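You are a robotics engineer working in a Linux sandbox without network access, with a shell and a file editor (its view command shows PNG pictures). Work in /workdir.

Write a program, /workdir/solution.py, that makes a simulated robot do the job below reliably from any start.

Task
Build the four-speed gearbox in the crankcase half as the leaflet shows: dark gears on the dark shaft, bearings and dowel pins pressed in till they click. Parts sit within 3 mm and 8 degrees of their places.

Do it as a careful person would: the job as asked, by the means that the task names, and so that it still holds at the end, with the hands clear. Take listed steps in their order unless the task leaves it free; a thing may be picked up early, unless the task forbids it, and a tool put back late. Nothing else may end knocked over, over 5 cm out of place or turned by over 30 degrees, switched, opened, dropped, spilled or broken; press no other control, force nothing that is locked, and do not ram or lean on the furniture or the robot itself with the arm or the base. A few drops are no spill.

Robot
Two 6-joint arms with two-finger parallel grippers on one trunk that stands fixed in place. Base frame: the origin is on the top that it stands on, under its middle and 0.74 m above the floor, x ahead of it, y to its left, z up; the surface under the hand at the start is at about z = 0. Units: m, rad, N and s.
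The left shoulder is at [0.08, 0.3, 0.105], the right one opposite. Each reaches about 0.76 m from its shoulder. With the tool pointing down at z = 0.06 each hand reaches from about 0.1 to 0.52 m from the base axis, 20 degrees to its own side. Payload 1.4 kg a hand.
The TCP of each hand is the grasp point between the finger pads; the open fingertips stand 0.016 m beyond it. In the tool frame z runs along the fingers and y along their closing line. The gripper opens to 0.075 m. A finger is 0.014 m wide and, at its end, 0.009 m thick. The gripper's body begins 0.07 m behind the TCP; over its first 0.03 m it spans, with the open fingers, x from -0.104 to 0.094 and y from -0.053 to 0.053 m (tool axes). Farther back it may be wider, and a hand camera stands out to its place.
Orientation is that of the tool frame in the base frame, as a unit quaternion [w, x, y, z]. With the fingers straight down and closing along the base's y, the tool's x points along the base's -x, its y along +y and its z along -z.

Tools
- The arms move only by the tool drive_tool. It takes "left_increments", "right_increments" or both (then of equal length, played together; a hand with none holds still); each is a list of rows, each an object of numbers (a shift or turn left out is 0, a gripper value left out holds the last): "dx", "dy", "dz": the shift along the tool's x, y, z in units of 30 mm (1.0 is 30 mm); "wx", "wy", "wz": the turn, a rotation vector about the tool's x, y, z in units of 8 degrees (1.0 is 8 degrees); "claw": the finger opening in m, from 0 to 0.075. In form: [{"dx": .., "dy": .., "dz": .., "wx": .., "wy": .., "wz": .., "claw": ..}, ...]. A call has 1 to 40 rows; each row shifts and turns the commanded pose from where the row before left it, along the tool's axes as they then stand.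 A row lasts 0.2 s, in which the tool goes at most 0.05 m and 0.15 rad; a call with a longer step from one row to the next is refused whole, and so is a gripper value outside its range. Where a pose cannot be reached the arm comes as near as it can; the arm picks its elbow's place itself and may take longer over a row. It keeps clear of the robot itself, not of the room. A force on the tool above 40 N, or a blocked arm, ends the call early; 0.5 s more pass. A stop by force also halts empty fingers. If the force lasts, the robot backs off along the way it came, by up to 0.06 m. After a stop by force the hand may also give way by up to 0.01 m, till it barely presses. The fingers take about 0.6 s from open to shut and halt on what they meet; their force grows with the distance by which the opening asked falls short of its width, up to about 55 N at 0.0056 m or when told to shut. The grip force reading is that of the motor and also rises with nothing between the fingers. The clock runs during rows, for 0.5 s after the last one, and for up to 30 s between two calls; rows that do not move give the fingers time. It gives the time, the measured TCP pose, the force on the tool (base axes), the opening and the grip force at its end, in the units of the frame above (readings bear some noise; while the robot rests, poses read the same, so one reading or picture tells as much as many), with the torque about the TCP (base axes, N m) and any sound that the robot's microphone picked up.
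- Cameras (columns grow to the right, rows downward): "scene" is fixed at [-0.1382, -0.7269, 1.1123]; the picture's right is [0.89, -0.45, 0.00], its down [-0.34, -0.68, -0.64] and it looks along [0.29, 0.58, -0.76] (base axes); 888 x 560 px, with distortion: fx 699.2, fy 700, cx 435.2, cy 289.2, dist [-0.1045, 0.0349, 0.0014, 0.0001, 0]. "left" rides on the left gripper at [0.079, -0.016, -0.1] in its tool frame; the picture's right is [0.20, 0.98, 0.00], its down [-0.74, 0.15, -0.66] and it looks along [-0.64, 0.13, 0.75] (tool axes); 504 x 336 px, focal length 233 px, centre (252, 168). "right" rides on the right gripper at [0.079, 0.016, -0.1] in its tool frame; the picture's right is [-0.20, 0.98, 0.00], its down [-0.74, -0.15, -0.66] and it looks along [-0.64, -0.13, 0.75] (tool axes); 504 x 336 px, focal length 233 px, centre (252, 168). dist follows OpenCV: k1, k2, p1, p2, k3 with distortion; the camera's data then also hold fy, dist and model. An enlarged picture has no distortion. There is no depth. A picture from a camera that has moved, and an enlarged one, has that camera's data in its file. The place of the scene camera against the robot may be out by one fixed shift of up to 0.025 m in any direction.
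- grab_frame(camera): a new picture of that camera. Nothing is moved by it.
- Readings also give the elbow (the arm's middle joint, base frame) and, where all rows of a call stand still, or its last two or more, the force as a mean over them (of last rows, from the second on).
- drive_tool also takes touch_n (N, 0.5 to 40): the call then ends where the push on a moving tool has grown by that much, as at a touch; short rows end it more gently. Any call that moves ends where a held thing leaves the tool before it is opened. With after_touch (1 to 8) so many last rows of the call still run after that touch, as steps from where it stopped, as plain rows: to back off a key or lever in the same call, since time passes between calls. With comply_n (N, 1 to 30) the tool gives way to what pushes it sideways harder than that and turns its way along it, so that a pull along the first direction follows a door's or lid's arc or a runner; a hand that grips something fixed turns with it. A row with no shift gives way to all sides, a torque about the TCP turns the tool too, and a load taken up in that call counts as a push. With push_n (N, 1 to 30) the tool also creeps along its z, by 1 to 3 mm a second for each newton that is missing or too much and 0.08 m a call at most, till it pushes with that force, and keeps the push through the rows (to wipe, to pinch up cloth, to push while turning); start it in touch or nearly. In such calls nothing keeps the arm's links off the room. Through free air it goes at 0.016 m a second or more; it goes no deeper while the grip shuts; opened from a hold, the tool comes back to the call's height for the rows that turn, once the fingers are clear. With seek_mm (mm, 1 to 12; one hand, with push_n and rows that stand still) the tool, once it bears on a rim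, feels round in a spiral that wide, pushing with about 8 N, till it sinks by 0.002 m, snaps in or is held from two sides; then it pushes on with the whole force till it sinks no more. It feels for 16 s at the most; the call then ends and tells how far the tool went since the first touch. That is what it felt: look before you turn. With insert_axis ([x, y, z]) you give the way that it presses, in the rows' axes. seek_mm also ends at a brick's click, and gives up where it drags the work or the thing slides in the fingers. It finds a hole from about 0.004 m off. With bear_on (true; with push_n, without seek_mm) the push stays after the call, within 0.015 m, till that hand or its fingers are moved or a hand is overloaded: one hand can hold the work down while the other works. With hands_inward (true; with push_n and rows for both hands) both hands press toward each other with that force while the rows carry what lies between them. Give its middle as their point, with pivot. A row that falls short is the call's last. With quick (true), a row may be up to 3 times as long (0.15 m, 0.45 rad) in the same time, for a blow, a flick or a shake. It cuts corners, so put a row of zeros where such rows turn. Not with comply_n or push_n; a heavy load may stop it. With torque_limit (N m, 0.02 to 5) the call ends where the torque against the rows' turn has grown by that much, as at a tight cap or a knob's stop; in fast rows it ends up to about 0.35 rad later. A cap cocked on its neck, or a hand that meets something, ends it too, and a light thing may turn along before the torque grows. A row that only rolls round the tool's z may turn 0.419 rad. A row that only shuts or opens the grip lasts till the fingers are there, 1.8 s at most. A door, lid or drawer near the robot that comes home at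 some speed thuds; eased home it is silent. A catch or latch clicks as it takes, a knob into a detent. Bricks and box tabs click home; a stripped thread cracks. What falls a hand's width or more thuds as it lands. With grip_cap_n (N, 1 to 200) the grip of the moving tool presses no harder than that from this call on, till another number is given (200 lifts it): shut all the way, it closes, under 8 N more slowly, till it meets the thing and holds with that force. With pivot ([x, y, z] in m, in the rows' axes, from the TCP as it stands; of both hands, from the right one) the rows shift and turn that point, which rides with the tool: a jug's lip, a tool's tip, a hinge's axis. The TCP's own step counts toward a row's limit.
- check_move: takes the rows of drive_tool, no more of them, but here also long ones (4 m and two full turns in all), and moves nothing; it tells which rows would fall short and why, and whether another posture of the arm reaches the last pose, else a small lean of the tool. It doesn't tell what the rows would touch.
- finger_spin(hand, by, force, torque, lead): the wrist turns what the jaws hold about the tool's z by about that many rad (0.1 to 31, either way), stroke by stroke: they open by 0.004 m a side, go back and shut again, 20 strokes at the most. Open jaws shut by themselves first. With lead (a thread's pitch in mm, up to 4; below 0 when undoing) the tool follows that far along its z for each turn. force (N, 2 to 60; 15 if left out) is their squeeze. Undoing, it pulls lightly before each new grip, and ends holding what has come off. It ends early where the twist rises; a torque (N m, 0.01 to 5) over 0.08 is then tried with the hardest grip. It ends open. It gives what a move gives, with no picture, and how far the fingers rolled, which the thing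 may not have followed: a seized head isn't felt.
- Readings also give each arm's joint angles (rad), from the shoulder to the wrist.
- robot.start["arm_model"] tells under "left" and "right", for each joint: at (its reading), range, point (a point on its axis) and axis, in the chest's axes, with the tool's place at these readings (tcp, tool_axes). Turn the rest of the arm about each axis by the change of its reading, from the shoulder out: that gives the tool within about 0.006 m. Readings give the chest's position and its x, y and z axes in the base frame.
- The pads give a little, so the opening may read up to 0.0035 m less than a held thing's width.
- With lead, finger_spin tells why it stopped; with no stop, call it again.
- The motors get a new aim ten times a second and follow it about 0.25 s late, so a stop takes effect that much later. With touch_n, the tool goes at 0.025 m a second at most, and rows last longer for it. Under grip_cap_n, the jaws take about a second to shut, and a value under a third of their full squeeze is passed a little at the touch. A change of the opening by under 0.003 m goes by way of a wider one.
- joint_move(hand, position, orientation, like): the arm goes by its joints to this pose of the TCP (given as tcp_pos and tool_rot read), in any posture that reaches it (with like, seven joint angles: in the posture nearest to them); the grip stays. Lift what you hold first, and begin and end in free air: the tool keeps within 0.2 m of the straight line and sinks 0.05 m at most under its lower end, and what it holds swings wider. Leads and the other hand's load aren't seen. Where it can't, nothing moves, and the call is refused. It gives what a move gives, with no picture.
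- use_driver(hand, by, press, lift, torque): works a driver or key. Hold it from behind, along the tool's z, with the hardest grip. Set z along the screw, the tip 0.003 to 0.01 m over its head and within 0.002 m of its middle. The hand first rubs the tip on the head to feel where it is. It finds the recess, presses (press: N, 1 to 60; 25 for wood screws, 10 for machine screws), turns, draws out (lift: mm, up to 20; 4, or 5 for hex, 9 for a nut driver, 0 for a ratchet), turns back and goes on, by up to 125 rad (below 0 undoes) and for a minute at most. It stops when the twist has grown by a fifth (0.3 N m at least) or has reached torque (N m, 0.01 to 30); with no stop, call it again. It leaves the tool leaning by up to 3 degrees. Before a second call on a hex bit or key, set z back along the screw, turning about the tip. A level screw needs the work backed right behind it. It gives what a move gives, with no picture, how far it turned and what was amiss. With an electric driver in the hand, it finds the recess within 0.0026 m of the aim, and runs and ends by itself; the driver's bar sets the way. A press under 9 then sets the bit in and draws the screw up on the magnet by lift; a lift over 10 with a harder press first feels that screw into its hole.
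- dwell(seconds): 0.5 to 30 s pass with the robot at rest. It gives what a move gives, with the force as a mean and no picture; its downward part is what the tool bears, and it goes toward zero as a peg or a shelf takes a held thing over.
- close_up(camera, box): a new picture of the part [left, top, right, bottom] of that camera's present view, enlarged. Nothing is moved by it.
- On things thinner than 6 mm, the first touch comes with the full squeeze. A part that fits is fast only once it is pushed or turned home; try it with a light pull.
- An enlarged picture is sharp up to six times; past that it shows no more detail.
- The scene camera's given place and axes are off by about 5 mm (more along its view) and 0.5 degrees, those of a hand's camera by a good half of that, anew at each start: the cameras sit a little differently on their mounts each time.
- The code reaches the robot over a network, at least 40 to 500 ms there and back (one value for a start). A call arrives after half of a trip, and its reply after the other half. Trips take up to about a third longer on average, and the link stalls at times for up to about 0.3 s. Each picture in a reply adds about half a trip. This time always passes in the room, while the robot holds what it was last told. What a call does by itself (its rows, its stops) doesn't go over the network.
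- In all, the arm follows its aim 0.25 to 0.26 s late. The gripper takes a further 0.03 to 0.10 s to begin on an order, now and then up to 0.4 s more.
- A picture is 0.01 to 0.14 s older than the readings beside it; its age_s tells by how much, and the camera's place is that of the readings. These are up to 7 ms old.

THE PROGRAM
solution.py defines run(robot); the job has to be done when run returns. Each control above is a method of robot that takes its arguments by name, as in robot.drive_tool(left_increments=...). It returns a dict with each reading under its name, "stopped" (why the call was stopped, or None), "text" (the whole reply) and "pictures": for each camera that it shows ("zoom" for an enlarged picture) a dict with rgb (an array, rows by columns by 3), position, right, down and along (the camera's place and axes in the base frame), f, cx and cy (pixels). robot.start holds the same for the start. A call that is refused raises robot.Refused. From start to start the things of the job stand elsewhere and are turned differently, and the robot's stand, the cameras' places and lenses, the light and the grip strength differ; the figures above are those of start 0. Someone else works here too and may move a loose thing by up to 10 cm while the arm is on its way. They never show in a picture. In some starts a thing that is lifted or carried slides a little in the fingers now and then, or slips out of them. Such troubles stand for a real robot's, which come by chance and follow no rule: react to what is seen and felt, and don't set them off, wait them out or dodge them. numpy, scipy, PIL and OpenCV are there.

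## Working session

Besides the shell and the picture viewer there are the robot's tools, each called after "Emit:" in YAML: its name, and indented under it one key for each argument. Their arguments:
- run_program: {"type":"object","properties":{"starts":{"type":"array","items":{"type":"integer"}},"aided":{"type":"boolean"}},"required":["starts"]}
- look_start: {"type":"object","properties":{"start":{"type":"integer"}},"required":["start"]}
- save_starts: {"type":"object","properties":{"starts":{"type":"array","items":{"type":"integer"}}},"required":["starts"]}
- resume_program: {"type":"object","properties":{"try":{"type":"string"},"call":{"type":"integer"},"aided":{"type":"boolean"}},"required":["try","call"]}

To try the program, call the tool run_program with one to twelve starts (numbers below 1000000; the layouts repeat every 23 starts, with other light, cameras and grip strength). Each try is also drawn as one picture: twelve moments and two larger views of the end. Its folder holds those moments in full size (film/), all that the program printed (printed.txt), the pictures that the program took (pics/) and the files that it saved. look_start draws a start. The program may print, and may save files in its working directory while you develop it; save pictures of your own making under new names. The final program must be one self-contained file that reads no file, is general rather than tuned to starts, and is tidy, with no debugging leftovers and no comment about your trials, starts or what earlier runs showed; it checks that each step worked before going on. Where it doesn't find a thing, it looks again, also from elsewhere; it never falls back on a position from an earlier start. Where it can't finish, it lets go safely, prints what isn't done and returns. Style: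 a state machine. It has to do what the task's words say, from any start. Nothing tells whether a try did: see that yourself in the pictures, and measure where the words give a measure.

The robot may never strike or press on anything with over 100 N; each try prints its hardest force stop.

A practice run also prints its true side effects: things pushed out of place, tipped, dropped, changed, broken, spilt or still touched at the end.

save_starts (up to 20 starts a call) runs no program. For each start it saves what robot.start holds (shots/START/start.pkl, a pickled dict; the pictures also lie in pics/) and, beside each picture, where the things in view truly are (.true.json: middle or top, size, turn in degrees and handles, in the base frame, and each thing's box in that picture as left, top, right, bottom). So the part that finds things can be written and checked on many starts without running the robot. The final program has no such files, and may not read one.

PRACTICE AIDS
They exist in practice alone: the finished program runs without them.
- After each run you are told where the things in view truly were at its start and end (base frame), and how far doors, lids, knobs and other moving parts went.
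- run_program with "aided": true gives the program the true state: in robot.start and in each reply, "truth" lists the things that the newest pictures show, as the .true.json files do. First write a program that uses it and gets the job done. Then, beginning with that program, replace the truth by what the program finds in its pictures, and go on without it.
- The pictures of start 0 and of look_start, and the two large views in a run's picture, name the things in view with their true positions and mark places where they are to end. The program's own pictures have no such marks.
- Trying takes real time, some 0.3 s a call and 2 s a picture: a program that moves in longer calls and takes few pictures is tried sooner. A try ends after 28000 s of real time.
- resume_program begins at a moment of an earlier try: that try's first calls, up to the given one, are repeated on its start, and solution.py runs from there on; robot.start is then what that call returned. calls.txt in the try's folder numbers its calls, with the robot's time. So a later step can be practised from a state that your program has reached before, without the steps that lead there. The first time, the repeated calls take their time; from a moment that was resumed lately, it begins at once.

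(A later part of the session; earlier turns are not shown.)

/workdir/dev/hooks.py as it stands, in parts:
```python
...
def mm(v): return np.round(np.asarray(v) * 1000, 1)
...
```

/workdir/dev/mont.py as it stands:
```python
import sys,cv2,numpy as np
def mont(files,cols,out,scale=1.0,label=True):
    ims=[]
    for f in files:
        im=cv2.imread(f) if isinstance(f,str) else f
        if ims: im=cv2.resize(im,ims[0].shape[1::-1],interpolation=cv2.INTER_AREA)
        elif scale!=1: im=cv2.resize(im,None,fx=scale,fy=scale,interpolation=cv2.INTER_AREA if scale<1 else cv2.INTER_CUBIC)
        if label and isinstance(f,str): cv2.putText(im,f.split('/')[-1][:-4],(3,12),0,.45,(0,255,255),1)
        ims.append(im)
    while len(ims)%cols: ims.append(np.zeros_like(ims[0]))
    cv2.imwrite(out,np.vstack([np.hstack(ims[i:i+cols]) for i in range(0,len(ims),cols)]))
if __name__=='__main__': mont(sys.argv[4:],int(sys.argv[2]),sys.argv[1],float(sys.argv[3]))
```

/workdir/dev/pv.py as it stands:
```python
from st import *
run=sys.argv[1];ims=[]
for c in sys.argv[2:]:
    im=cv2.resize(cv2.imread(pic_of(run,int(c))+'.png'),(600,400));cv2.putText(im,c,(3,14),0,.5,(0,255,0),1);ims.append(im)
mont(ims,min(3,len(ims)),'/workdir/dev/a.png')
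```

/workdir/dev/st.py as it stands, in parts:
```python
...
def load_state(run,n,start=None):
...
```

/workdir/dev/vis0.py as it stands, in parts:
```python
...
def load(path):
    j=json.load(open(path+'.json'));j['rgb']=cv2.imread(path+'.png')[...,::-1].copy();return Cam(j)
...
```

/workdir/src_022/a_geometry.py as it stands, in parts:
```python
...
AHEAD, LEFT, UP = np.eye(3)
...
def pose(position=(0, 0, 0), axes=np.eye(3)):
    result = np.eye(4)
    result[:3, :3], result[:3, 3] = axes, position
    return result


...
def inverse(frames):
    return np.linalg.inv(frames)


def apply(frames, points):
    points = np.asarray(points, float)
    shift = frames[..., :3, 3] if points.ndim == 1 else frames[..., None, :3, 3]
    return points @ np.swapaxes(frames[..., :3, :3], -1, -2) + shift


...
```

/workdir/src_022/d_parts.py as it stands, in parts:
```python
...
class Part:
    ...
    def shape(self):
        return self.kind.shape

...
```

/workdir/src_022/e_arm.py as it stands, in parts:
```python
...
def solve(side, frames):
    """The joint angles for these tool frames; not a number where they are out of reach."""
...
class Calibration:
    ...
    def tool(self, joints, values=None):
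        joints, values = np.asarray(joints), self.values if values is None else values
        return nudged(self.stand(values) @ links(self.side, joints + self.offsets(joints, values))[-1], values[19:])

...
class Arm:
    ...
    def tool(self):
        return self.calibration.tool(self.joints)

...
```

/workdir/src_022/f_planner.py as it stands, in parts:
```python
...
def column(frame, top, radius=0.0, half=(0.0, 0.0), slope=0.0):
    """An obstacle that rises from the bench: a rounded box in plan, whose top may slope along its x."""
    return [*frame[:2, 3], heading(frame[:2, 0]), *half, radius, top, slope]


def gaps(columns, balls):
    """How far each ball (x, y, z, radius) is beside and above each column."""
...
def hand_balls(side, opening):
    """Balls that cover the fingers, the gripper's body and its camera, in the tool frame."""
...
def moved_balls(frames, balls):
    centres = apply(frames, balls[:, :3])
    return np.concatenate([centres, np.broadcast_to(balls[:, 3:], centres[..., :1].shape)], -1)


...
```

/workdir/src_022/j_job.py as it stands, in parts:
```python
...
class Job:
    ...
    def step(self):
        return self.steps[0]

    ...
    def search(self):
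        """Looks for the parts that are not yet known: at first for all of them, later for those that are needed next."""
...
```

```bash
cd /workdir; grep -n "CHOOSE" runs/022_start55/log.txt | tail -3; awk '$1>=268' runs/022_start55/log.txt | cut -c1-170 | tail -100
```

```text
188: 202  420.5 CHOOSE ('white bright gear', 'counter')
224: 234  471.4 CHOOSE ('kick shaft', 'kick')
258: 262  514.6 CHOOSE ('red dark gear', 'main')
 268  556.8   centre True 0 [-0.2  0.5] h -0.0
 270  558.2   fit red dark gear q0.60 n219 d [ 0.4 -0.3  1.3] [ 0.1  0.2 -0. ] at [135.6 353.1   1.3] z [ 0.2 -0. ]
 271  559.8   centre True 1 [ 0.2 -0.4] h 0.3
 274  562.6   fit red dark gear q0.63 n192 d [ 0.  -0.5  0.9] [-0.3  0.9 -0. ] at [140.9 355.7  22.4] z [0.8 0.7]
 274  562.6   hold [-1.1 -0.2 19.5] [ 9.7 -0.1] w 27.5 
 274  562.6 CARRY 
 274  562.6   route 17 [ 30  48  66  84 104 104 104 104 104 104 104 104 131 151 151 151 144]
 276  568.1   fit Case q0.79 n327 d [-2.1 -0.8 -0.3] [-0.1  1.  -0. ] at [345.2 112.7  -0.3] z [1.  0.1]
 277  568.1   fit red dark gear q0.57 n193 d [ 0.1 -0.1  0.4] [-0.1 -0.1 -0. ] at [348.  162.8 145.3] z [-0.5 -0.2]
 277  568.1   fit red dark gear q0.56 n195 d [ 0.  -0.3  0.4] [-0.3  0.4  0. ] at [347.9 162.7 145.4] z [-0.3  0.3]
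 277  568.1   fit main shaft q0.66 n172 d [-0.2  0.2 -0.1] [ 0.2 -0.1  0.9] at [347.5 154.2  25.9] z [-0.   0.2]
 277  568.1   fit main shaft q0.41 n169 d [-0.1 -0.1 -0. ] [-0.8  0.   2.1] at [347.6 153.9  26. ] z [ 1.1 -3. ]
 277  568.1   fit main shaft q0.40 n172 d [-0.1  0.   0. ] [ 0.3 -0.   0.7] at [347.6 154.   26. ] z [-0.3 -4.7]
 279  572.9   hold [-0.9 -0.3 19.1] [9.8 0. ] w 27.5 short 0.0 spin 83.5
 279  572.9 ALIGN 
 279  572.9   centre True 0 [ 1.4 -0.2] h 1.4
 280  572.9   fit Case q0.80 n333 d [-0.5  0.2  0.4] [-0.   1.1  0. ] at [346.8 113.7   0.4] z [1.1 0. ]
 284  577.6   centre True 4 [-0.1 -0.5] h 2.0
 284  577.6 ENTER 
 285  579.6   lower [ 0.4  0.7 -6.8] aim -7.0 F [-1.3  0.  -0.8]
 285  579.6   height 65.2
 285  579.6 INSERT 
 286  581.0   contact line miss [ 0.2 -0.2  0.6] F [ 2.2 -0.2  0.1]
 287  584.3   contact line miss [-0.1  0.4  3.4] F [0.5 1.4 5.1]
 287  584.3   height 1.4
 287  584.3 RELEASE 
 290  589.7 CHECK 
 291  589.7   fit Case q0.81 n398 d [0.5 1.6 0.3] [-0.   0.6  0.2] at [347.9 115.1   0.3] z [0.6 0. ]
 292  589.7   fit red dark gear q0.57 n158 d [-0.2 -0.6  4.7] [ 0.1 -1.1  0.3] at [347.5 153.5  54.7] z [-0.6 -1. ]
 292  589.7    
 292  589.7 PRESS 
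 294  594.3   fit Case q0.81 n341 d [-1.2 -0.8  0. ] [-0.1  0.6 -0.1] at [346.1 112.7   0. ] z [0.6 0.1]
 295  596.2   contact line miss [0.3 0.3 0. ] F [2.  0.5 0.8]
 296  597.2   centre True 1 [ 0.1 -0.4] h 0.4
 297  601.0     . drive l 16  p [360.5 135.2  80.5] F [-0.3  1.2  4.8] w 20.5 0.1  {'heard': 'pop'}
 297  601.0   contact line miss [-1.6 -3.9 -0.3] F [-0.3  1.2  4.8]
 298  602.4     . drive l 4  p [360.7 136.4  80. ] F [ 0.4 -1.3  8.9] w 20.5 0.1  {'heard': 'snap'}
 298  602.4   bear 10 [ 0.4 -1.3  8.9] [346.1 146.6  81.4] True
 302  609.8 CHECK 
 303  609.8   fit Case q0.81 n411 d [0.6 0.3 0.7] [-0.4  0.3  0.2] at [347.9 113.8   0.7] z [0.3 0.4]
 304  609.8   fit red dark gear q0.57 n158 d [-0.2 -0.7  4.1] [-0.2 -1.1 16.9] at [347.5 153.4  54.1] z [-0.8 -0.9]
 304  609.8    
 304  609.8 PRESS 
 306  614.2   fit Case q0.80 n345 d [-1.  -0.5 -0.5] [ 0.   0.5 -0.1] at [346.4 113.   -0.5] z [ 0.5 -0. ]
 307  616.2   contact line miss [ 0.1  0.7 -0.4] F [ 1.7 -1.1  1.2]
 308  617.2   centre True 1 [-0.4  0. ] h -0.5
 309  621.0   contact line miss [-2.3 -6.2  0.2] F [-0.4  0.7  6. ]
 310  622.4   bear 10 [ 0.8 -0.4  7.3] [345.  144.2  81.4] False
 311  623.8   bear 16 [-0.5 -0.5 14.6] [345.2 144.4  80.5] False
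 312  625.2   bear 22 [-0.3  1.2 22.3] [344.3 144.3  79.4] False
 313  626.6   bear 27 [ 0.4 -0.6 25.5] [343.1 145.7  75.4] False
 318  634.8 CHECK 
 319  634.8   fit Case q0.80 n413 d [0.7 0.8 0.8] [-0.3  0.3  0.2] at [348.1 114.3   0.8] z [0.3 0.3]
 320  634.8   fit red dark gear q0.57 n160 d [ 0.1 -0.7  4. ] [-0.2 -1.6 17.3] at [347.8 153.3  54. ] z [-1.  -1.3]
 320  634.8    
 320  634.8 PRESS 
 322  639.6   fit Case q0.80 n346 d [-0.9 -0.3 -0.4] [0.  0.6 0. ] at [346.5 113.3  -0.4] z [ 0.6 -0. ]
 323  641.6   contact line miss [ 0.5 -0.  -1.8] F [ 3.3 -0.9  1.4]
 324  642.6   centre True 1 [ 0.3 -0.7] h -2.2
 325  646.5   contact line miss [-1.  -5.4 -3.4] F [0.1 0.3 1.2]
 326  647.9   bear 10 [ 0.5 -1.4  7.5] [346.7 144.   76.5] False
 327  649.3     . drive l 4  p [361.1 133.6  73.7] F [-0.3 -0.4 16. ] w 20.9 1.8  {'heard': 'pop'}
 327  649.3   bear 16 [-0.3 -0.4 16. ] [346.4 143.7  75.3] False
 328  650.7   bear 22 [-0.8  0.9 22.7] [345.2 142.4  73.6] False
 329  652.1     . drive l 4  p [359.2 133.3  68.8] F [-0.4 -0.4 25.1] w 21.2 4.8  {'heard': 'snap'}
 329  652.1   bear 27 [-0.4 -0.4 25.1] [344.3 143.4  70. ] True
 333  659.5 CHECK 
 334  659.5   fit Case q0.80 n405 d [ 0.1 -0.2  0.8] [-0.3  0.4  0. ] at [347.5 113.4   0.8] z [0.4 0.3]
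 335  659.5   fit red dark gear q0.56 n157 d [ 0.7 -0.7  3.7] [-0.1 -1.5 19.4] at [348.3 153.4  53.7] z [-0.8 -1.2]
 335  659.5    
 335  659.5 RETIRE 
 336  665.6 Not done: red dark gear (main) is not in place.
Not done: red bright gear (counter) is not in place.
Not done: yellow dark gear (main) is not in place.
Not done: yellow bright gear (counter) is not in place.
Not done: blue dark gear (main) is not in place.
Not done: blue bright gear (counter) is not
 336  665.6 calib left [ 0.2 -4.5 -0.6 -1.3 -1.2 -0.4] [ 3.2 15.5 14.1 11.5 11.2  9.9] [ 0.3  0.1  0.1 -0.8  0.  -2.4  0.2  0.3 -0.  -0.3 -0.   0.   0.6] [-14.4  13.3  -1
 336  665.6 calib right [ 0.2 -1.5 -5.6 -3.  -0.8 -0.8] [ 5.2 17.9 12.6 15.3 10.6  7.6] [-0.4  0.1 -0.  -3.1 -1.4 -2.5 -0.1  0.3  0.  -0.2  0.   0.   0.1] [-27.2  12.6  -
```

```bash
cd /workdir/dev; cat ov.py; python3 ov.py 022_start55 292 304 277 270
```

```text
import sys,glob,cv2
sys.path.insert(0,'/workdir/dev')
from mont import mont
run=sys.argv[1];ims=[]
for c in sys.argv[2:]:
    f=sorted(glob.glob(f'/workdir/runs/{run}/ov/{int(c):04d}_*.jpg'))
    if f:
        im=cv2.resize(cv2.imread(f[0]),(600,400));cv2.putText(im,c,(3,14),0,.5,(0,255,0),1);ims.append(im)
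mont(ims,min(3,len(ims)),'/workdir/dev/a.png')
```

View /workdir/dev/a.png

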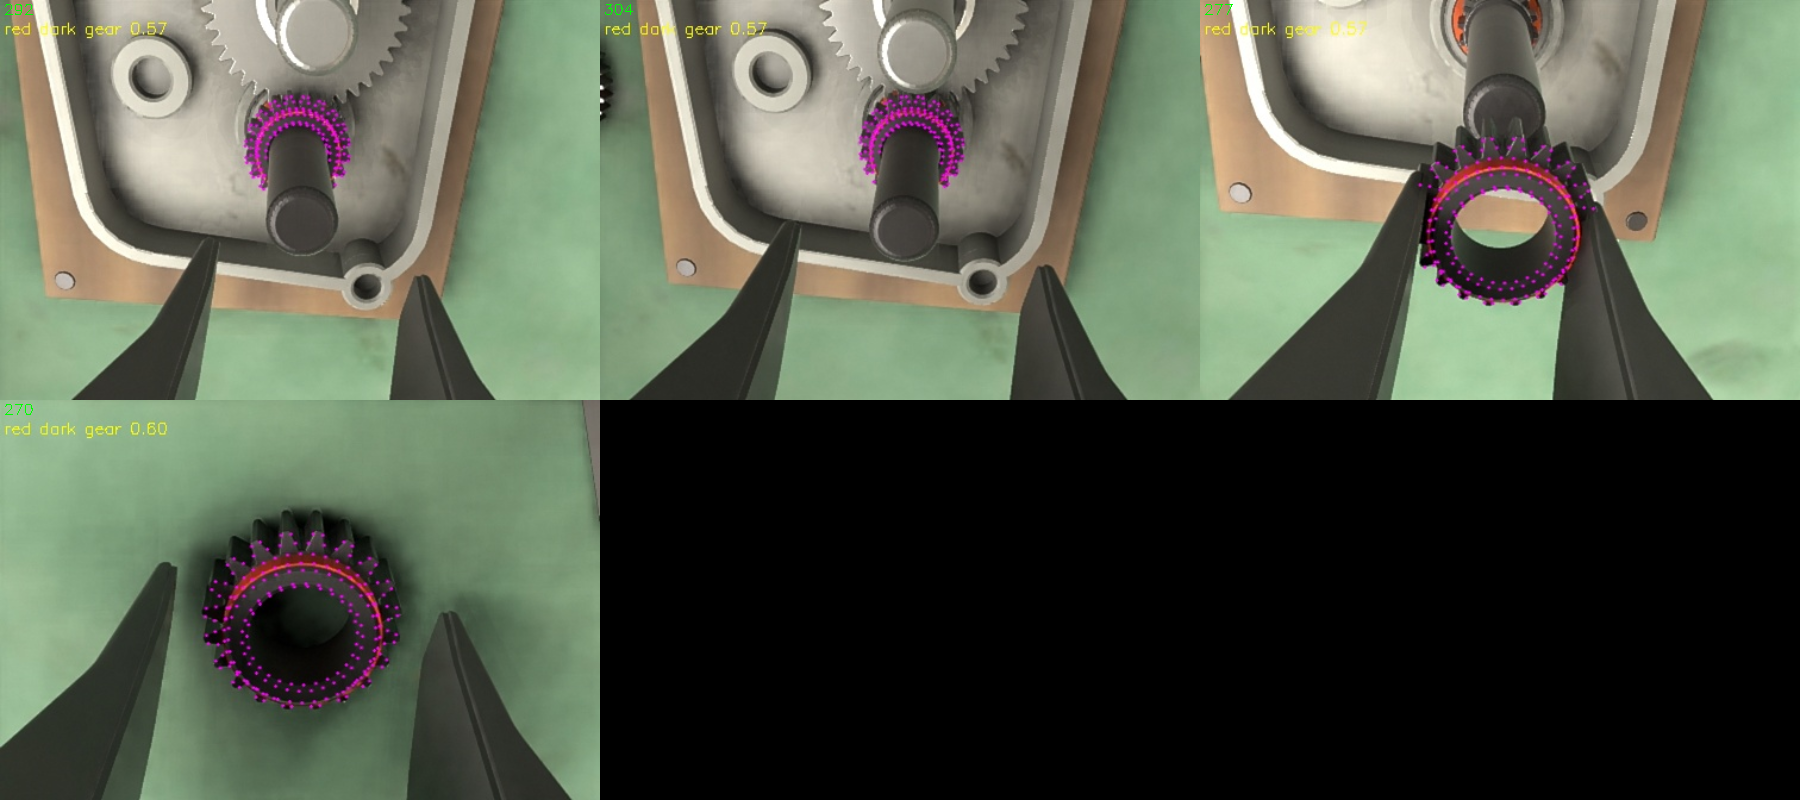

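```bash
cd /workdir; cat > dev/chk.py <<'E'
import glob,re,sys,collections,numpy as np
D=collections.defaultdict(list)
for f in sorted(glob.glob('/workdir/runs/*/log.txt')):
    r=f.split('/')[3]
    if int(r[:3])<12: continue
    L=open(f).read().split('\n');step=state=None;h=None
    for i,l in enumerate(L):
        w=l.split()
        if len(w)>2 and re.fullmatch('[A-Z_]{4,}',w[2]) and w[2] not in('TEXT','TEST','REACH','REFUSED'):
            prev,state=state,w[2]
            if state=='CHOOSE': step=re.findall("'(.*?)'",l);h=None
            if state=='PRESS' and step and not any(k in step[0] for k in('bearing','dowel')): print('PRESS',r,w[0],step,'h',h)
        if len(w)>3 and w[2]=='height': h=float(w[3])
        m=re.search(r'fit (.*?) q([\d.]+) n(\d+) d \[(.*?)\]',l)
        if m and state=='CHECK' and step and m.group(1)==step[0] and prev=='RELEASE' and 'shaft' not in step[0] and 'drum' not in step[0]:
            d=[float(x) for x in m.group(4).split()];D[step[0]].append((d[2],float(m.group(2)),h if h is not None else np.nan))
for k,v in D.items():
    v=np.array(v);print(k,len(v),'dz',np.percentile(v[:,0],[0,5,50,95,100]).round(1),'q',np.percentile(v[:,1],[0,5,50]).round(2),'h',np.nanpercentile(v[:,2],[0,5,50,95,100]).round(1))
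E
python3 dev/chk.py
```

```text
PRESS 014_start1 472 ['red dark gear', 'main'] h 0.3
PRESS 014_start10 283 ['red dark gear', 'main'] h -0.2
PRESS 015_start1 332 ['red dark gear', 'main'] h 0.7
PRESS 015_start11 304 ['red dark gear', 'main'] h 0.9
PRESS 015_start11 321 ['red dark gear', 'main'] h 0.9
PRESS 020_start18 245 ['red dark gear', 'main'] h 0.6
PRESS 020_start19 313 ['red dark gear', 'main'] h 0.3
PRESS 022_start55 292 ['red dark gear', 'main'] h 1.4
PRESS 022_start55 304 ['red dark gear', 'main'] h 1.4
PRESS 022_start55 320 ['red dark gear', 'main'] h 1.4
PRESS 022_start57 321 ['red dark gear', 'main'] h 1.0
PRESS 022_start64 291 ['red dark gear', 'main'] h 0.6
white bright gear 47 dz [0.7 0.8 1.8 2.5 2.8] q [0.71 0.71 0.77] h [ 5.6 12.7 20.8 28.5 29.4]
red dark gear 46 dz [-0.8 -0.   1.4  4.6  5.2] q [0.5  0.55 0.61] h [-0.6 -0.3  0.3 14.2 22.3]
red bright gear 44 dz [0.  0.3 1.2 2.3 2.5] q [0.71 0.72 0.79] h [-0.9 -0.6  0.2 22.8 49.7]
yellow dark gear 44 dz [1.  1.  1.6 2.2 2.4] q [0.66 0.68 0.72] h [-0.4  0.   0.6  1.   1.3]
yellow bright gear 44 dz [-0.2  0.4  1.6  2.1  2.4] q [0.66 0.68 0.75] h [-0.4 -0.2  0.3 24.  35.2]
blue dark gear 41 dz [0.6 0.8 1.4 2.3 2.4] q [0.68 0.68 0.75] h [-0.2 -0.1  0.7  1.2  1.3]
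blue bright gear 41 dz [0.4 0.7 1.4 2.1 2.5] q [0.6  0.63 0.76] h [-0.1  0.2  0.9  1.8 24.2]
spacer ring 83 dz [-7.8  0.1  0.7  1.2  1.4] q [0.68 0.71 0.78] h [-0.2  0.   0.7  9.9 17.6]
bronze bush 82 dz [0.4 0.7 1.1 1.4 1.6] q [0.6  0.78 0.85] h [-0.6 -0.2  0.8  1.5 20.2]
dowel pin 53 dz [-5.1 -0.7  0.9  1.6  1.8] q [0.5  0.51 0.57] h [-2.4 -1.6  0.   1.7  4.3]
```

```bash
cd /workdir; awk '$1>=618 && $1<=690' runs/022_start61/log.txt | cut -c1-200 | head -70; grep -n "drum" runs/022_start61/log.txt | head -8 | cut -c1-100;
```

```text
 618 1609.3   detect 618 1 18s 
 619 1609.3   detect 619 1 20s 
 620 1609.3   detect 620 1 10s 
 623 1682.2   detect 623 1 20s 
 624 1682.2   detect 624 1 17s 
 625 1682.2   detect 625 1 12s 
 626 1682.2   detect 626 1 21s 
 627 1682.2   detect 627 1 13s 
 628 1682.2   detect 628 1 18s 
 631 1757.2   detect 631 1 18s 
 632 1757.2   detect 632 1 9s 
 633 1757.2   detect 633 1 17s 
 634 1757.2   detect 634 1 13s 
 635 1757.2   detect 635 1 17s 
 636 1757.2   detect 636 1 18s 
 636 1757.2   lost shift drum []
 636 1757.2   case [ 386.4 -296.7    0. ] card [ 551.  -280.6    0. ] missing []
 636 1757.2    shift drum LYING [ 656. -557.] 55; dowel pin [ 529. -209.] 41; dowel pin [ 284. -434.] 31
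 636 1757.2 CHOOSE ('shift drum', 'drum')
 636 1757.2   plan left  cost inf tilt 62.0 spin 0.0 from [ 655.7 -557. ] LYING
 636 1757.2 CHOOSE ('shift drum', 'drum')
 636 1757.2 SEARCH 
 642 1852.0   detect 640 1 82s shift drum LYING PROPPED [ 662. -557.] 59
 648 1941.8   detect 644 1 81s 
 650 1949.1   detect 650 1 35s 
 653 1988.9   detect 653 1 12s 
 654 1988.9   detect 654 1 9s 
 655 1988.9   detect 655 1 12s 
 656 1988.9   detect 656 1 11s 
 657 1988.9   detect 657 1 9s 
 658 1988.9   detect 658 1 10s 
 661 2060.4   detect 661 1 13s 
 662 2060.4   detect 662 1 9s 
 663 2060.4   detect 663 1 11s 
 664 2060.4   detect 664 1 11s 
 665 2060.4   detect 665 1 10s 
 666 2060.4   detect 666 1 10s 
 669 2131.7   detect 669 1 13s 
 670 2131.7   detect 670 1 8s 
 671 2131.7   detect 671 1 11s 
 672 2131.7   detect 672 1 10s 
 673 2131.7   detect 673 1 8s 
 674 2131.7   detect 674 1 11s 
 674 2131.7   lost shift drum []
 674 2131.7   case [ 386.4 -296.7    0. ] card [ 551.  -280.6    0. ] missing []
 674 2131.7    shift drum LYING PROPPED [ 662. -557.] 59; dowel pin [ 529. -209.] 41; dowel pin [ 284. -434.] 31
 674 2131.7 CHOOSE ('shift drum', 'drum')
 674 2131.7   plan left  cost inf tilt 60.2 spin -0.0 from [ 662.2 -557.1] LYING
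 674 2131.7 CHOOSE ('shift drum', 'drum')
 674 2131.7 SEARCH 
 680 2216.8   detect 678 1 70s shift drum LYING PROPPED [ 662. -557.] 57
 686 2302.4   detect 682 1 72s 
 688 2309.3   detect 688 1 32s 
2:   5   10.7   case [ 386.4 -296.7    0. ] card [ 551.  -280.6    0. ] missing ['bearing', 'main sh
8:   9   10.7   detect 9 15 116s shift drum [ 616. -568.] 137; main shaft [ 478. -454.] 123; counter
33:  54  381.3    bearing [ 366. -501.] 192; bearing [ 598. -671.] 108; main shaft [ 478. -454.] 123
92: 109  543.4    bearing [ 639. -641.] 93; main shaft [ 478. -454.] 123; counter shaft [ 476. -509.
683: 599 1462.5 CHOOSE ('shift drum', 'drum')
686: 602 1481.5   fit shift drum q0.09 n167 d [  2.3  23.6 -12.9] [-2.8 -0.6  7.1] at [ 618.7 -544.6
689: 605 1486.0   detect 604 1 80s shift drum LYING [ 656. -557.] 55
710: 636 1757.2   lost shift drum []
```

```bash
cd /workdir; sed -n '1,135p' runs/022_start61/log.txt | cut -c1-260 | grep -v "centre\|lower\|bear 1"
```

```text
   0    0.0 SURVEY 
   5   10.7   case [ 386.4 -296.7    0. ] card [ 551.  -280.6    0. ] missing ['bearing', 'main shaft', 'counter shaft', 'kick shaft', 'white bright gear', 'red bright gear', 'red dark gear', 'yellow bright gear', 'yellow dark gear', 'blue bright gear', 'blue 
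   5   10.7    
   5   10.7 SEARCH 
   6   10.7   detect 6 15 80s 
   7   10.7   detect 7 15 103s yellow bright gear [ 223. -226.] 150
   8   10.7   detect 8 15 109s red bright gear [ 209. -100.] 267; yellow dark gear [266.  31.] 150; red dark gear [335.  -2.] 102
   9   10.7   detect 9 15 116s shift drum [ 616. -568.] 137; main shaft [ 478. -454.] 123; counter shaft [ 476. -509.] 117; bearing [ 598. -671.] 105
  11   10.7   detect 10 15 120s white bright gear [ 458. -105.] 192; counter shaft [ 476. -509.] 124; main shaft [ 478. -454.] 117; dowel pin [ 529. -209.] 40
  12   10.7   detect 12 15 108s blue bright gear [499. 124.] 204; blue dark gear [481.  18.] 164; white bright gear [ 458. -105.] 126; red dark gear [335.  -2.] 100
  15  139.4   detect 15 5 75s 
  16  139.4   detect 16 5 60s spacer ring [ 225. -229.] 91
  18  139.4   detect 17 5 83s red dark gear [335.  -2.] 162; spacer ring [268.  30.] 93; spacer ring [ 211. -102.] 74
  19  139.4   detect 19 5 76s bearing [ 598. -671.] 108
  21  139.4   detect 20 5 98s spacer ring [ 461. -107.] 69; dowel pin [ 529. -209.] 41
  24  139.4   detect 22 5 90s red dark gear [335.  -2.] 162; spacer ring [503. 123.] 93; spacer ring [484.  16.] 87
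  27  244.6   detect 27 5 70s 
  29  244.6   detect 28 5 74s spacer ring [ 225. -229.] 64
  31  244.6   detect 30 5 40s red dark gear [335.  -2.] 160; spacer ring [268.  30.] 97; spacer ring [ 211. -102.] 91
  32  244.6   detect 32 5 56s 
  34  244.6   detect 33 5 72s spacer ring [ 461. -107.] 73; dowel pin [ 529. -209.] 40
  37  244.6   detect 35 5 66s red dark gear [335.  -2.] 162; spacer ring [484.  16.] 89; spacer ring [ 461. -107.] 70
  41  345.3   fit Fingers q0.74 n284 d [ 1.8 -0.9 -3.2] [-0.1 -0.1  0. ] at [ 1.8 -0.9 -3.2] z [-0.1  0.1]
  42  345.3   fit Case q0.40 n937 d [-13.5   6.3  -9.5] [-0.3  1.6 -1.2] at [ 372.9 -290.4   -9.5] z [1.6 0.3]
  42  345.3   fit Case q0.68 n925 d [-15.5   7.4   4.4] [ 1.6 -2.9 -0.2] at [ 370.9 -289.2    4.4] z [-2.9 -1.7]
  43  345.3   fit Case q0.64 n925 d [ 0.2 -0.  -0. ] [ 0.3 -0.1  0.2] at [ 386.6 -296.7   -0. ] z [-0.1 -0.3]
  43  345.3   fit Case q0.64 n925 d [ 0.2 -0.  -0. ] [ 0.3 -0.1  0.2] at [ 386.6 -296.7   -0. ] z [-0.1 -0.3]
  46  353.9   detect 45 5 71s bearing [ 373. -500.] 113; spacer ring [ 294. -578.] 105; kick shaft [ 181. -449.] 103; dowel pin [ 284. -434.] 31
  50  373.3   detect 48 2 14s bearing [ 366. -501.] 192; bronze bush [ 310. -698.] 106; spacer ring [ 287. -578.] 99; bronze bush [ 238. -646.] 90
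  54  381.3   detect 52 1 9s spacer ring [ 233. -313.] 101; spacer ring [ 225. -222.] 68; red dark gear [210. -95.] 60
  54  381.3   lost bearing []
  54  381.3   case [ 386.4 -296.7    0. ] card [ 551.  -280.6    0. ] missing []
  54  381.3    bearing [ 366. -501.] 192; bearing [ 598. -671.] 108; main shaft [ 478. -454.] 123; counter shaft [ 476. -509.] 124; kick shaft [ 181. -449.] 103; white bright gear [ 458. -105.] 192; red bright gear [ 209. -100.] 267; red dark gear [335.  -2.] 
  54  381.3 CHOOSE ('bearing', 'main')
  54  381.3   plan right  cost 8.4 tilt 10.0 spin -84.0 from [ 365.7 -501.1] 
  54  381.3 APPROACH 
  57  393.1   fit bearing q0.65 n252 d [0.5 1.8 1.5] [ -0.4  -0.1 -14.2] at [ 366.2 -499.3    1.5] z [-0.   0.4]
  57  393.1   rival yellow dark gear 0 own 102
  57  393.1   rival spacer ring 0 own 102
  57  393.1   rival bronze bush 0 own 102
  57  393.1   rival red dark gear 0 own 102
  58  393.1    
  58  393.1 GRASP 
  61  397.4   fit bearing q0.66 n241 d [-1.3 -1.2  0.3] [-0.3 -0.1  0.4] at [ 364.3 -501.3    0.3] z [-0.   0.3]
  67  404.8   fit bearing q0.67 n208 d [-0.9  0.4  0.3] [-0.3  0.3 -0.2] at [ 362.4 -500.2   20.9] z [0.7 0.2]
  67  404.8   hold [ 1.3  0.1 21.2] [-9.5 -0.4] w 30.4 
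  67  404.8 CARRY 
  67  404.8   route 16 [29 44 44 49 52 70 80 80 80 80 80 80 80 80 67 57]
  69  410.3   fit Case q0.77 n602 d [-1.8 -3.1 -1.6] [0.3 0.2 0.1] at [ 384.6 -299.8   -1.6] z [ 0.2 -0.3]
  70  410.3   fit bearing q0.71 n208 d [0. 0. 0.] [-0.  -0.1 -0.8] at [ 388.8 -252.3   57.7] z [-0.6  0.2]
  71  413.3   hold [ 1.3  0.1 21.2] [-9.4 -0.5] w 30.3 short 7.6 spin -71.4
  71  413.3 ALIGN 
  72  413.3   fit Case q0.75 n588 d [-0.1 -1.3 -0.4] [ 0.2 -0.  -0.2] at [ 386.3 -298.    -0.4] z [-0.  -0.2]
  73  415.2 ENTER 
  74  417.4   height 5.7
  74  417.4 INSERT 
  74  417.4   height 5.7
  74  417.4 RELEASE 
  77  421.1 PRESS 
  79  425.7   fit Case q0.76 n585 d [ 0.3 -0.5  1. ] [ 0.1 -0.3 -0.2] at [ 386.7 -297.2    1. ] z [-0.3 -0.1]
  80  427.9   contact line miss [0.2 0.2 1.3] F [-0.9  0.8  1.7]
  83  432.5     . drive r 4  p [ 360.9 -257.9   53.4] F [-0.2  0.2  9.3] w 12.2 0.1  {'heard': 'snap'}
  87  438.1 CHECK 
  88  438.1   fit Case q0.75 n787 d [-0.9  1.1 -0.3] [ 0.  -0.2  0.4] at [ 385.6 -295.6   -0.3] z [-0.2 -0.1]
  89  438.1   fit bearing q0.65 n10 d [-0.8  0.5 -0.6] [-0.5 -0.8 -0. ] at [ 385.2 -255.6   25.4] z [-0.8  0.5]
  89  438.1    
  89  438.1 CHOOSE ('bearing', 'counter')
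  89  438.1   plan right relay [308.  -86.7   0. ] True cost 15.3 tilt 42.0 spin -36.0 from [ 598.5 -670.7] 
  89  438.1 APPROACH 
  92  460.3   fit bearing q0.03 n223 d [-7.6 -7.5  2.6] [-0.2 -0.2 -0.1] at [ 591.  -678.2    2.6] z [-0.2  0.2]
  92  460.3    
  92  460.3 SEARCH 
  95  465.4   detect 94 1 85s bearing [ 631. -650.] 65
  99  490.4   detect 97 1 83s bearing [ 628. -650.] 65
 101  517.1   detect 101 1 47s 
 104  543.4   detect 104 1 25s 
 105  543.4   detect 105 1 17s 
 106  543.4   detect 106 1 24s 
 107  543.4   detect 107 1 13s bearing [ 639. -641.] 93
 108  543.4   detect 108 1 18s 
 109  543.4   detect 109 1 13s 
 109  543.4   lost bearing []
 109  543.4   case [ 386.4 -296.7    0. ] card [ 551.  -280.6    0. ] missing []
 109  543.4    bearing [ 639. -641.] 93; main shaft [ 478. -454.] 123; counter shaft [ 476. -509.] 124; kick shaft [ 181. -449.] 103; white bright gear [ 458. -105.] 192; red bright gear [ 209. -100.] 267; red dark gear [335.  -2.] 162; yellow bright gear [ 22
 109  543.4 CHOOSE ('bearing', 'counter')
 111  610.6   plan right relay [308.  -86.7   0. ] True cost 18.4 tilt 47.0 spin -12.0 from [ 638.9 -640.6] 
 111  610.6 APPROACH 
 114  617.3   fit bearing q0.58 n224 d [-6.3 -8.9  3.6] [-1.2 -0.4  3.1] at [ 632.6 -649.4    3.6] z [-0.4  1.2]
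 114  617.3   rival yellow dark gear 0 own 59
 114  617.3   rival spacer ring 0 own 59
 114  617.3   rival bronze bush 0 own 59
 114  617.3   rival red dark gear 0 own 59
 115  617.3    
 115  617.3 GRASP 
 124  629.8   EXC Interrupted('something holds the hand back') ['grasp:2249', 'line:2701', 'line:982', 'follow:2711', 'follow:962', 'check_free:973']
 124  629.8 RECOVER 
 128  635.1 CHOOSE ('bearing', 'counter')
 128  635.1   plan left  cost inf tilt -46.0 spin -180.0 from [ 636.7 -642.8] 
 128  635.1 CHOOSE ('bearing', 'counter')
 128  635.1   plan right relay [308.  -86.7   0. ] True cost 18.0 tilt 47.0 spin -12.0 from [ 636.7 -642.8] 
 128  635.1 APPROACH 
 130  660.0   EXC Interrupted('something holds the hand back') ['approach:2228', 'travel:1889', 'follow:2711', 'follow:962', 'check_free:973']
 130  660.0 RECOVER 
 134  664.9 CHOOSE ('bearing', 'counter')
 134  664.9   plan left  cost inf tilt -46.0 spin -180.0 from [ 636.7 -642.8] 
 134  664.9 CHOOSE ('bearing', 'counter')
 134  664.9   plan right relay [308.  -86.7   0. ] True cost 18.0 tilt 47.0 spin -12.0 from [ 636.7 -642.8] 
 134  664.9 APPROACH 
 138  692.4   fit bearing q0.55 n220 d [-0.6 -0.4  1.1] [0.1 0.3 4.6] at [ 636.1 -643.2    1.1] z [ 0.3 -0.1]
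 138  692.4   rival yellow dark gear 0 own 44
 138  692.4   rival spacer ring 1 own 44
 138  692.4   rival bronze bush 0 own 44
 138  692.4   rival red dark gear 0 own 44
 139  692.4    
 139  692.4 GRASP 
 144  698.4   fit bearing q0.61 n216 d [-0.7 -0.  -0.9] [-0.2 -0.  -0.3] at [ 635.6 -643.2   -0.9] z [-0.1  0.2]
 147  701.9   fit bearing q0.62 n194 d [ 0.3  0.2 -0.1] [-0.2 -0.  -2.1] at [ 635.  -642.5   26.2] z [0.1 0. ]
 147  701.9   fit bearing q0.61 n193 d [ 0.3  0.2 -0.1] [-0.2 -0.1 -1.4] at [ 635.  -642.5   26.2] z [0. 0.]
 147  701.9   hold [ 6.5  0.1 20.2] [-41.5   0.3] w 29.9 
 147  701.9 SET_DOWN 
 147  701.9   route 36 [ 32  89 109 110 119 130  93  81  81  81  78  29]
 149  712.4   fit bearing q0.77 n193 d [ 0.3  0.1 -0.1] [-0.1 -0.2 -3.4] at [307.1 -87.6  20.4] z [0.2 0.4]
 151  716.7   contact line miss [ 6.2  6.1 10. ] F [-1.8 -1.4  6.5]
 154  721.0 CHOOSE ('bearing', 'counter')
```

```bash
cd /workdir; awk '$1>=108 && $1<=140' runs/022_start61/calls.txt | tr '\n' ';' | cut -c1-1500; echo; cd dev; cat t6.py; python3 t6.py 022_start61 112 137 | cut -c1-200; python3 pv.py 022_start61 92 114 138 144 602 604
```

```text
108 576.2 s close_up;109 584.2 s close_up;110 606.4 s drive_tool;111 610.6 s drive_tool;112 611.6 s joint_move;113 617.3 s drive_tool;114 617.5 s close_up;115 618.6 s check_move;116 620.2 s drive_tool;117 621.3 s drive_tool;118 622.5 s drive_tool;119 623.5 s drive_tool;120 624.7 s drive_tool;121 625.8 s drive_tool;122 626.9 s drive_tool;123 628.1 s drive_tool;124 629.8 s drive_tool;125 630.7 s drive_tool;126 631.8 s drive_tool;127 634.2 s drive_tool;128 635.1 s joint_move;129 658.6 s joint_move;130 660.0 s drive_tool;131 660.9 s drive_tool;132 661.8 s drive_tool;133 663.9 s drive_tool;134 664.9 s joint_move;135 689.0 s joint_move;136 691.1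 s drive_tool;137 692.4 s drive_tool;138 692.6 s close_up;139 693.9 s check_move;140 695.0 s drive_tool;

from st import *
run=sys.argv[1];a,b=int(sys.argv[2]),int(sys.argv[3]);job=load_state(run,state_after(run,a)-1)
rec={r[0]:r for r in pickle.load(open(f'/workdir/runs/{run}/rec.pkl','rb'))}
calls={int(l.split()[0]):l.split()[-1] for l in open(f'/workdir/runs/{run}/calls.txt') if l.strip()}
for c in range(a,b+1):
    arm=arm_at(run,c);h=next(x for x in job.hands if x.name==arm)
    if c in rec:
        _,hn,cmd,P,F,T,st=rec[c];q=solve(h.side,P)
        print(c,hn[0],(P[:3,3]*1000).round(1),'q',np.degrees(q).round(1),'lead',((solve(h.side,cmd)-q)*1000).round(),'F',F,st or '')
    elif calls.get(c) in('close_up','grab_frame'):
        v=hand_view(job,run,c,arm);print(c,'  pic',(h.reading[:3,3]*1000).round(1),'q',np.degrees(h.joints).round(1),'age',json.load(open(pic_of(run,c)+'.json')).get('age_s'))
    else: print(c,calls.get(c))
112 joint_move
113 r [ 606.4 -646.2   66.2] q [-36.1  59.1  41.5  31.3  70.9 -17.5] lead [  1. -29.  27. -19.   4.  -9.] F [3.7, -2.9, 1.6] 
114   pic [ 606.6 -646.2   66.1] q [-36.1  59.2  41.3  31.4  70.8 -17.4] age 0.018
115 check_move
116 r [ 601.7 -662.6   65.5] q [-37.5  56.8  47.9  24.   70.8 -17.6] lead [  2. -17.  23.  19.   2. -17.] F [4.5, -3.8, 1.5] 
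117 r [ 602.2 -658.9   63.4] q [-37.5  56.6  48.7  23.6  69.6 -17.8] lead [  2.  43.  -9.  59. -12.   0.] F [-2.8, 1.9, 2.4] 
118 r [ 602.4 -658.5   62.9] q [-37.4  57.   47.8  24.5  69.7 -17.7] lead [ 1. 37. 17. 37. -3. -2.] F [-2.0, 1.9, 2.9] 
119 r [ 602.6 -658.6   62.9] q [-37.4  57.1  47.6  24.5  69.7 -17.7] lead [ 2. 44.  6. 51. -2. -1.] F [0.5, -0.7, 4.0] 
120 r [ 602.8 -658.7   62.5] q [-37.4  57.2  47.6  24.5  69.7 -17.7] lead [ 2. 49.  4. 57. -2. -1.] F [-2.2, 0.5, 2.8] 
121 r [ 602.8 -658.8   62.3] q [-37.4  57.2  47.6  24.5  69.7 -17.7] lead [ 2. 53.  3. 61. -2. -1.] F [-2.8, 0.9, 3.8] 
122 r [ 601.6 -661.8   61. ] q [-37.7  57.5  47.4  24.4  69.8 -17.6] lead [ 6. 53.  7. 66. -2. -3.] F [-3.1, 0.2, 4.1] 
123 r [ 602.  -663.2   60. ] q [-37.9  58.   46.7  24.6  69.2 -17.7] lead [  5.  50.  14.  68. -19.  -1.] F [-3.7, 1.3, 3.7] 
124 r [ 603.  -668.6   62.6] q [-37.9  56.8  49.4  21.   70.6 -17.7] lead [ 20.   0.  24.  51.  10. -19.] F [3.4, -5.2, 4.1] 
125 r [ 603.  -668.7   62.6] q [-37.8  56.9  49.3  21.1  70.8 -17.8] lead [ 19.  -0.  27.  49.   7. -18.] F [3.9, -4.8, 4.6] 
126 r [ 599.9 -658.3   51.1] q [-37.2  56.8  50.3  22.8  71.  -18.4] lead [ 8.  0.  9. 19.  4. -7.] F [1.1, -1.2, 0.0] 
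127 r [ 597.1 -655.7   71. ] q [-37.1  56.9  44.8  29.5  71.1 -18.3] lead [  5.  34. -29.  32.   2.  -8.] F [-3.7, 2.8, -0.5] 
128 joint_move
129 joint_move
130 r [ 592.1 -649.5   38.5] q [-37.1  58.7  46.9  29.2  70.5 -18.1] lead [  7.  27. -10.  -9.  -9.   8.] F [-2.3, 0.9, 0.8] 
131 r [ 592.2 -649.4   38.4] q [-37.1  58.7  46.9  29.2  70.5 -18.1] lead [  6.  27. -10.  -9.  -9.   8.] F [-1.8, 0.7, 0.9] 
132 r [ 592.9 -650.1   38.8] q [-37.1  58.7  47.1  28.7  70.6 -18.1] lead [  6.  28. -14.  -0. -11.   7.] F [-1.4, 1.1, 0.1] 
133 r [ 589.9 -647.    54. ] q [-37.1  59.9  40.3  36.3  70.5 -18.1] lead [  5.  31. -23.  24.  -9.   8.] F [-4.3, 3.0, 0.3] 
134 joint_move
135 joint_move
136 r [ 593.9 -651.1   49.5] q [-37.1  58.4  45.5  30.1  70.8 -18.1] lead [ -0. -35.  13. -25.   6.   1.] F [5.1, -4.2, -0.3] 
137 r [ 595.3 -653.1   54.8] q [-37.2  58.   45.6  29.3  70.7 -17.9] lead [  0. -33. -23. -15.   0.   1.] F [0.6, -0.8, -1.0] 
```

View /workdir/dev/a.png

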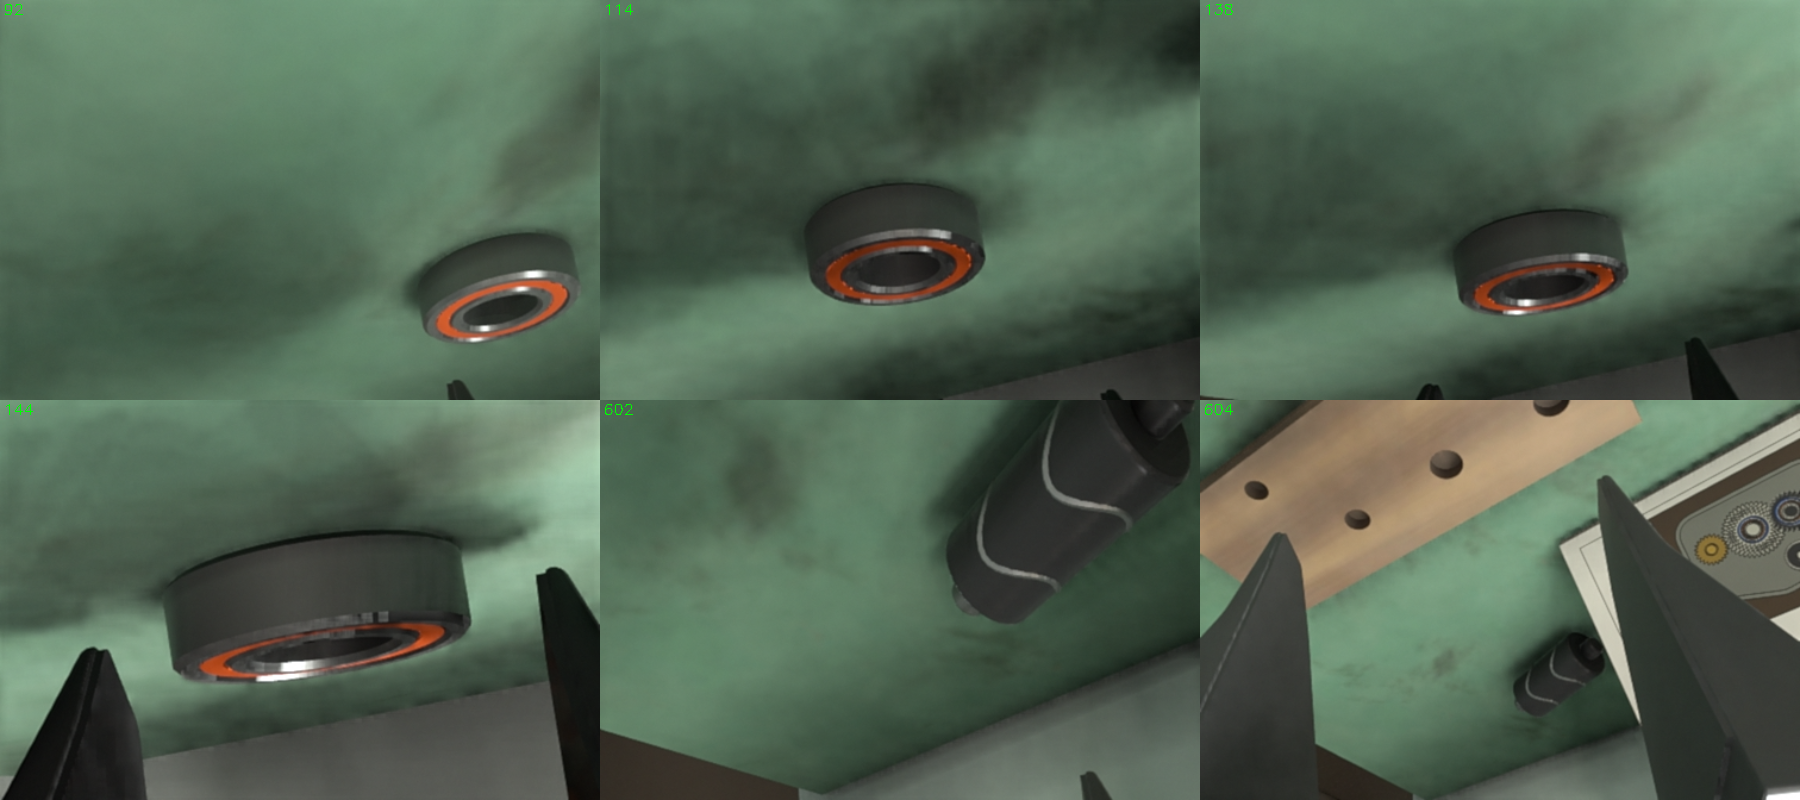

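```bash
cd /workdir/dev; cat > q1.py <<'E'
from st import *
run='022_start61';job=load_state(run,2);j1=load_state(run,1);b=job.bench
drum=next(p for p in j1.bench.loose if p.name=='shift drum');print(mm(drum.place))
h=job.hands[1];rec={r[0]:r for r in pickle.load(open(f'/workdir/runs/{run}/rec.pkl','rb'))}
for c in (90,91,93,96,100,113,116,117,120,123,124,126,127,130,137,140,141,142,143,145):
    if c not in rec: continue
    _,hn,cmd,P,F,T,st=rec[c];q=solve(h.side,P);tool=h.calibration.tool(q)
    balls=hand_balls(h.side,0.046);W=moved_balls(tool,balls)
    cols=np.array([column(pose(drum.place),hi,r) for r,lo,hi in drum.shape.drums])
    be,ab=gaps(cols,W);d=np.where(ab>0,np.hypot(np.maximum(be,0),ab),np.maximum(be,ab)).min(1)
    k=d.argmin();print(c,mm(tool[:3,3]),'clear',mm(d[k]),'ball',mm(balls[k]),'top of drum in tool',mm(apply(inverse(tool),drum.place+0.081*UP)),mm(apply(inverse(tool),drum.place+0.069*UP)))
E
python3 q1.py; ls ../runs/022_start61/film; awk '$1>=90 && $1<=103' ../runs/022_start61/calls.txt | tr '\n' ';'
```

```text
[ 616.4 -568.2    0. ]
91 [ 595.2 -660.8   41.5] clear 25.0 ball [  5.  49. -66.   5.] top of drum in tool [  2.3  88.  -53.2] [ 10.1  88.  -44.1]
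93 [ 392.5 -526.5  152.5] clear 179.4 ball [-99.  49. -66.   5.] top of drum in tool [-202.6   91.7   86.7] [-201.7   91.7   98.6]
96 [ 378.7 -639.4  150.3] clear 197.7 ball [-99.    9.8 -66.    5. ] top of drum in tool [-243.2    6.4   84.4] [-242.5    7.9   96.3]
100 [ 489.  -467.7  148.6] clear 134.3 ball [-24.9  33.4   2.    0. ] top of drum in tool [-105.7  110.5   86.7] [-105.2  109.    98.6]
113 [ 636.  -634.7   49.3] clear 4.2 ball [  5.   42.2 -36.    0. ] top of drum in tool [ -0.9  61.5 -45. ] [  7.9  61.4 -36.8]
116 [ 632.  -651.1   48.1] clear 17.7 ball [  5.   44.3 -45.    0. ] top of drum in tool [ -4.8  77.  -47.5] [  4.3  77.2 -39.8]
117 [ 632.6 -647.4   46. ] clear 14.9 ball [  5.   44.3 -45.    0. ] top of drum in tool [ -6.7  74.2 -47. ] [  2.5  74.3 -39.3]
120 [ 633.1 -647.2   45.2] clear 14.3 ball [  5.   44.3 -45.    0. ] top of drum in tool [ -6.6  73.9 -48. ] [  2.5  73.9 -40.2]
123 [ 632.4 -651.6   42.6] clear 17.4 ball [  5.  49. -66.   5.] top of drum in tool [ -8.2  78.5 -49.6] [  1.   78.5 -41.9]
124 [ 633.6 -657.2   44.9] clear 18.4 ball [  5.  49. -66.   5.] top of drum in tool [ -7.2  81.9 -52.5] [  2.2  82.2 -45. ]
126 [ 629.9 -646.7   34. ] clear 11.2 ball [ -5.4  49.  -66.    5. ] top of drum in tool [-17.2  73.  -54.1] [ -8.1  73.3 -46.2]
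127 [ 627.  -644.2   54.1] clear 15.3 ball [  5.   42.2 -36.    0. ] top of drum in tool [ -2.9  71.9 -38. ] [  6.   72.  -29.9]
130 [ 621.3 -637.6   22.4] clear 7.7 ball [-14.8  44.3 -45.    0. ] top of drum in tool [-26.6  68.2 -54. ] [-18.2  68.  -45.4]
137 [ 624.9 -641.4   38.2] clear 11.7 ball [ -4.9  44.3 -45.    0. ] top of drum in tool [-14.1  70.2 -46.2] [ -5.5  70.1 -37.8]
140 [ 625.7 -641.1   29.2] clear 9.8 ball [ -5.4  49.  -66.    5. ] top of drum in tool [-20.7  69.7 -52.9] [-12.   69.7 -44.6]
141 [ 626.3 -640.7   27.3] clear 7.9 ball [ -5.4  49.  -66.    5. ] top of drum in tool [-21.8  69.  -54.8] [-13.1  69.  -46.5]
142 [ 626.  -641.5   28.6] clear 9.2 ball [ -5.4  49.  -66.    5. ] top of drum in tool [-21.1  69.9 -53.7] [-12.4  69.9 -45.5]
143 [ 624.8 -642.1   18. ] clear 5.0 ball [-15.8  49.  -66.    5. ] top of drum in tool [-29.2  70.8 -60.4] [-20.6  70.7 -52.1]
145 [ 625.2 -642.6   18.2] clear 5.0 ball [-15.8  49.  -66.    5. ] top of drum in tool [-28.9  71.  -60.7] [-20.2  71.  -52.4]
00_0s.png
01_53s.png
02_200s.png
03_319s.png
04_466s.png
05_731s.png
06_1005s.png
07_1562s.png
08_1849s.png
09_2165s.png
10_2713s.png
11_3082s.png
90 453.0 s joint_move;91 460.3 s drive_tool;92 460.5 s close_up;93 465.4 s drive_tool;94 465.6 s close_up;95 474.6 s close_up;96 490.4 s drive_tool;97 490.6 s close_up;98 499.6 s close_up;99 510.8 s close_up;100 517.1 s drive_tool;101 517.3 s close_up;102 539.2 s drive_tool;103 543.4 s drive_tool;
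```

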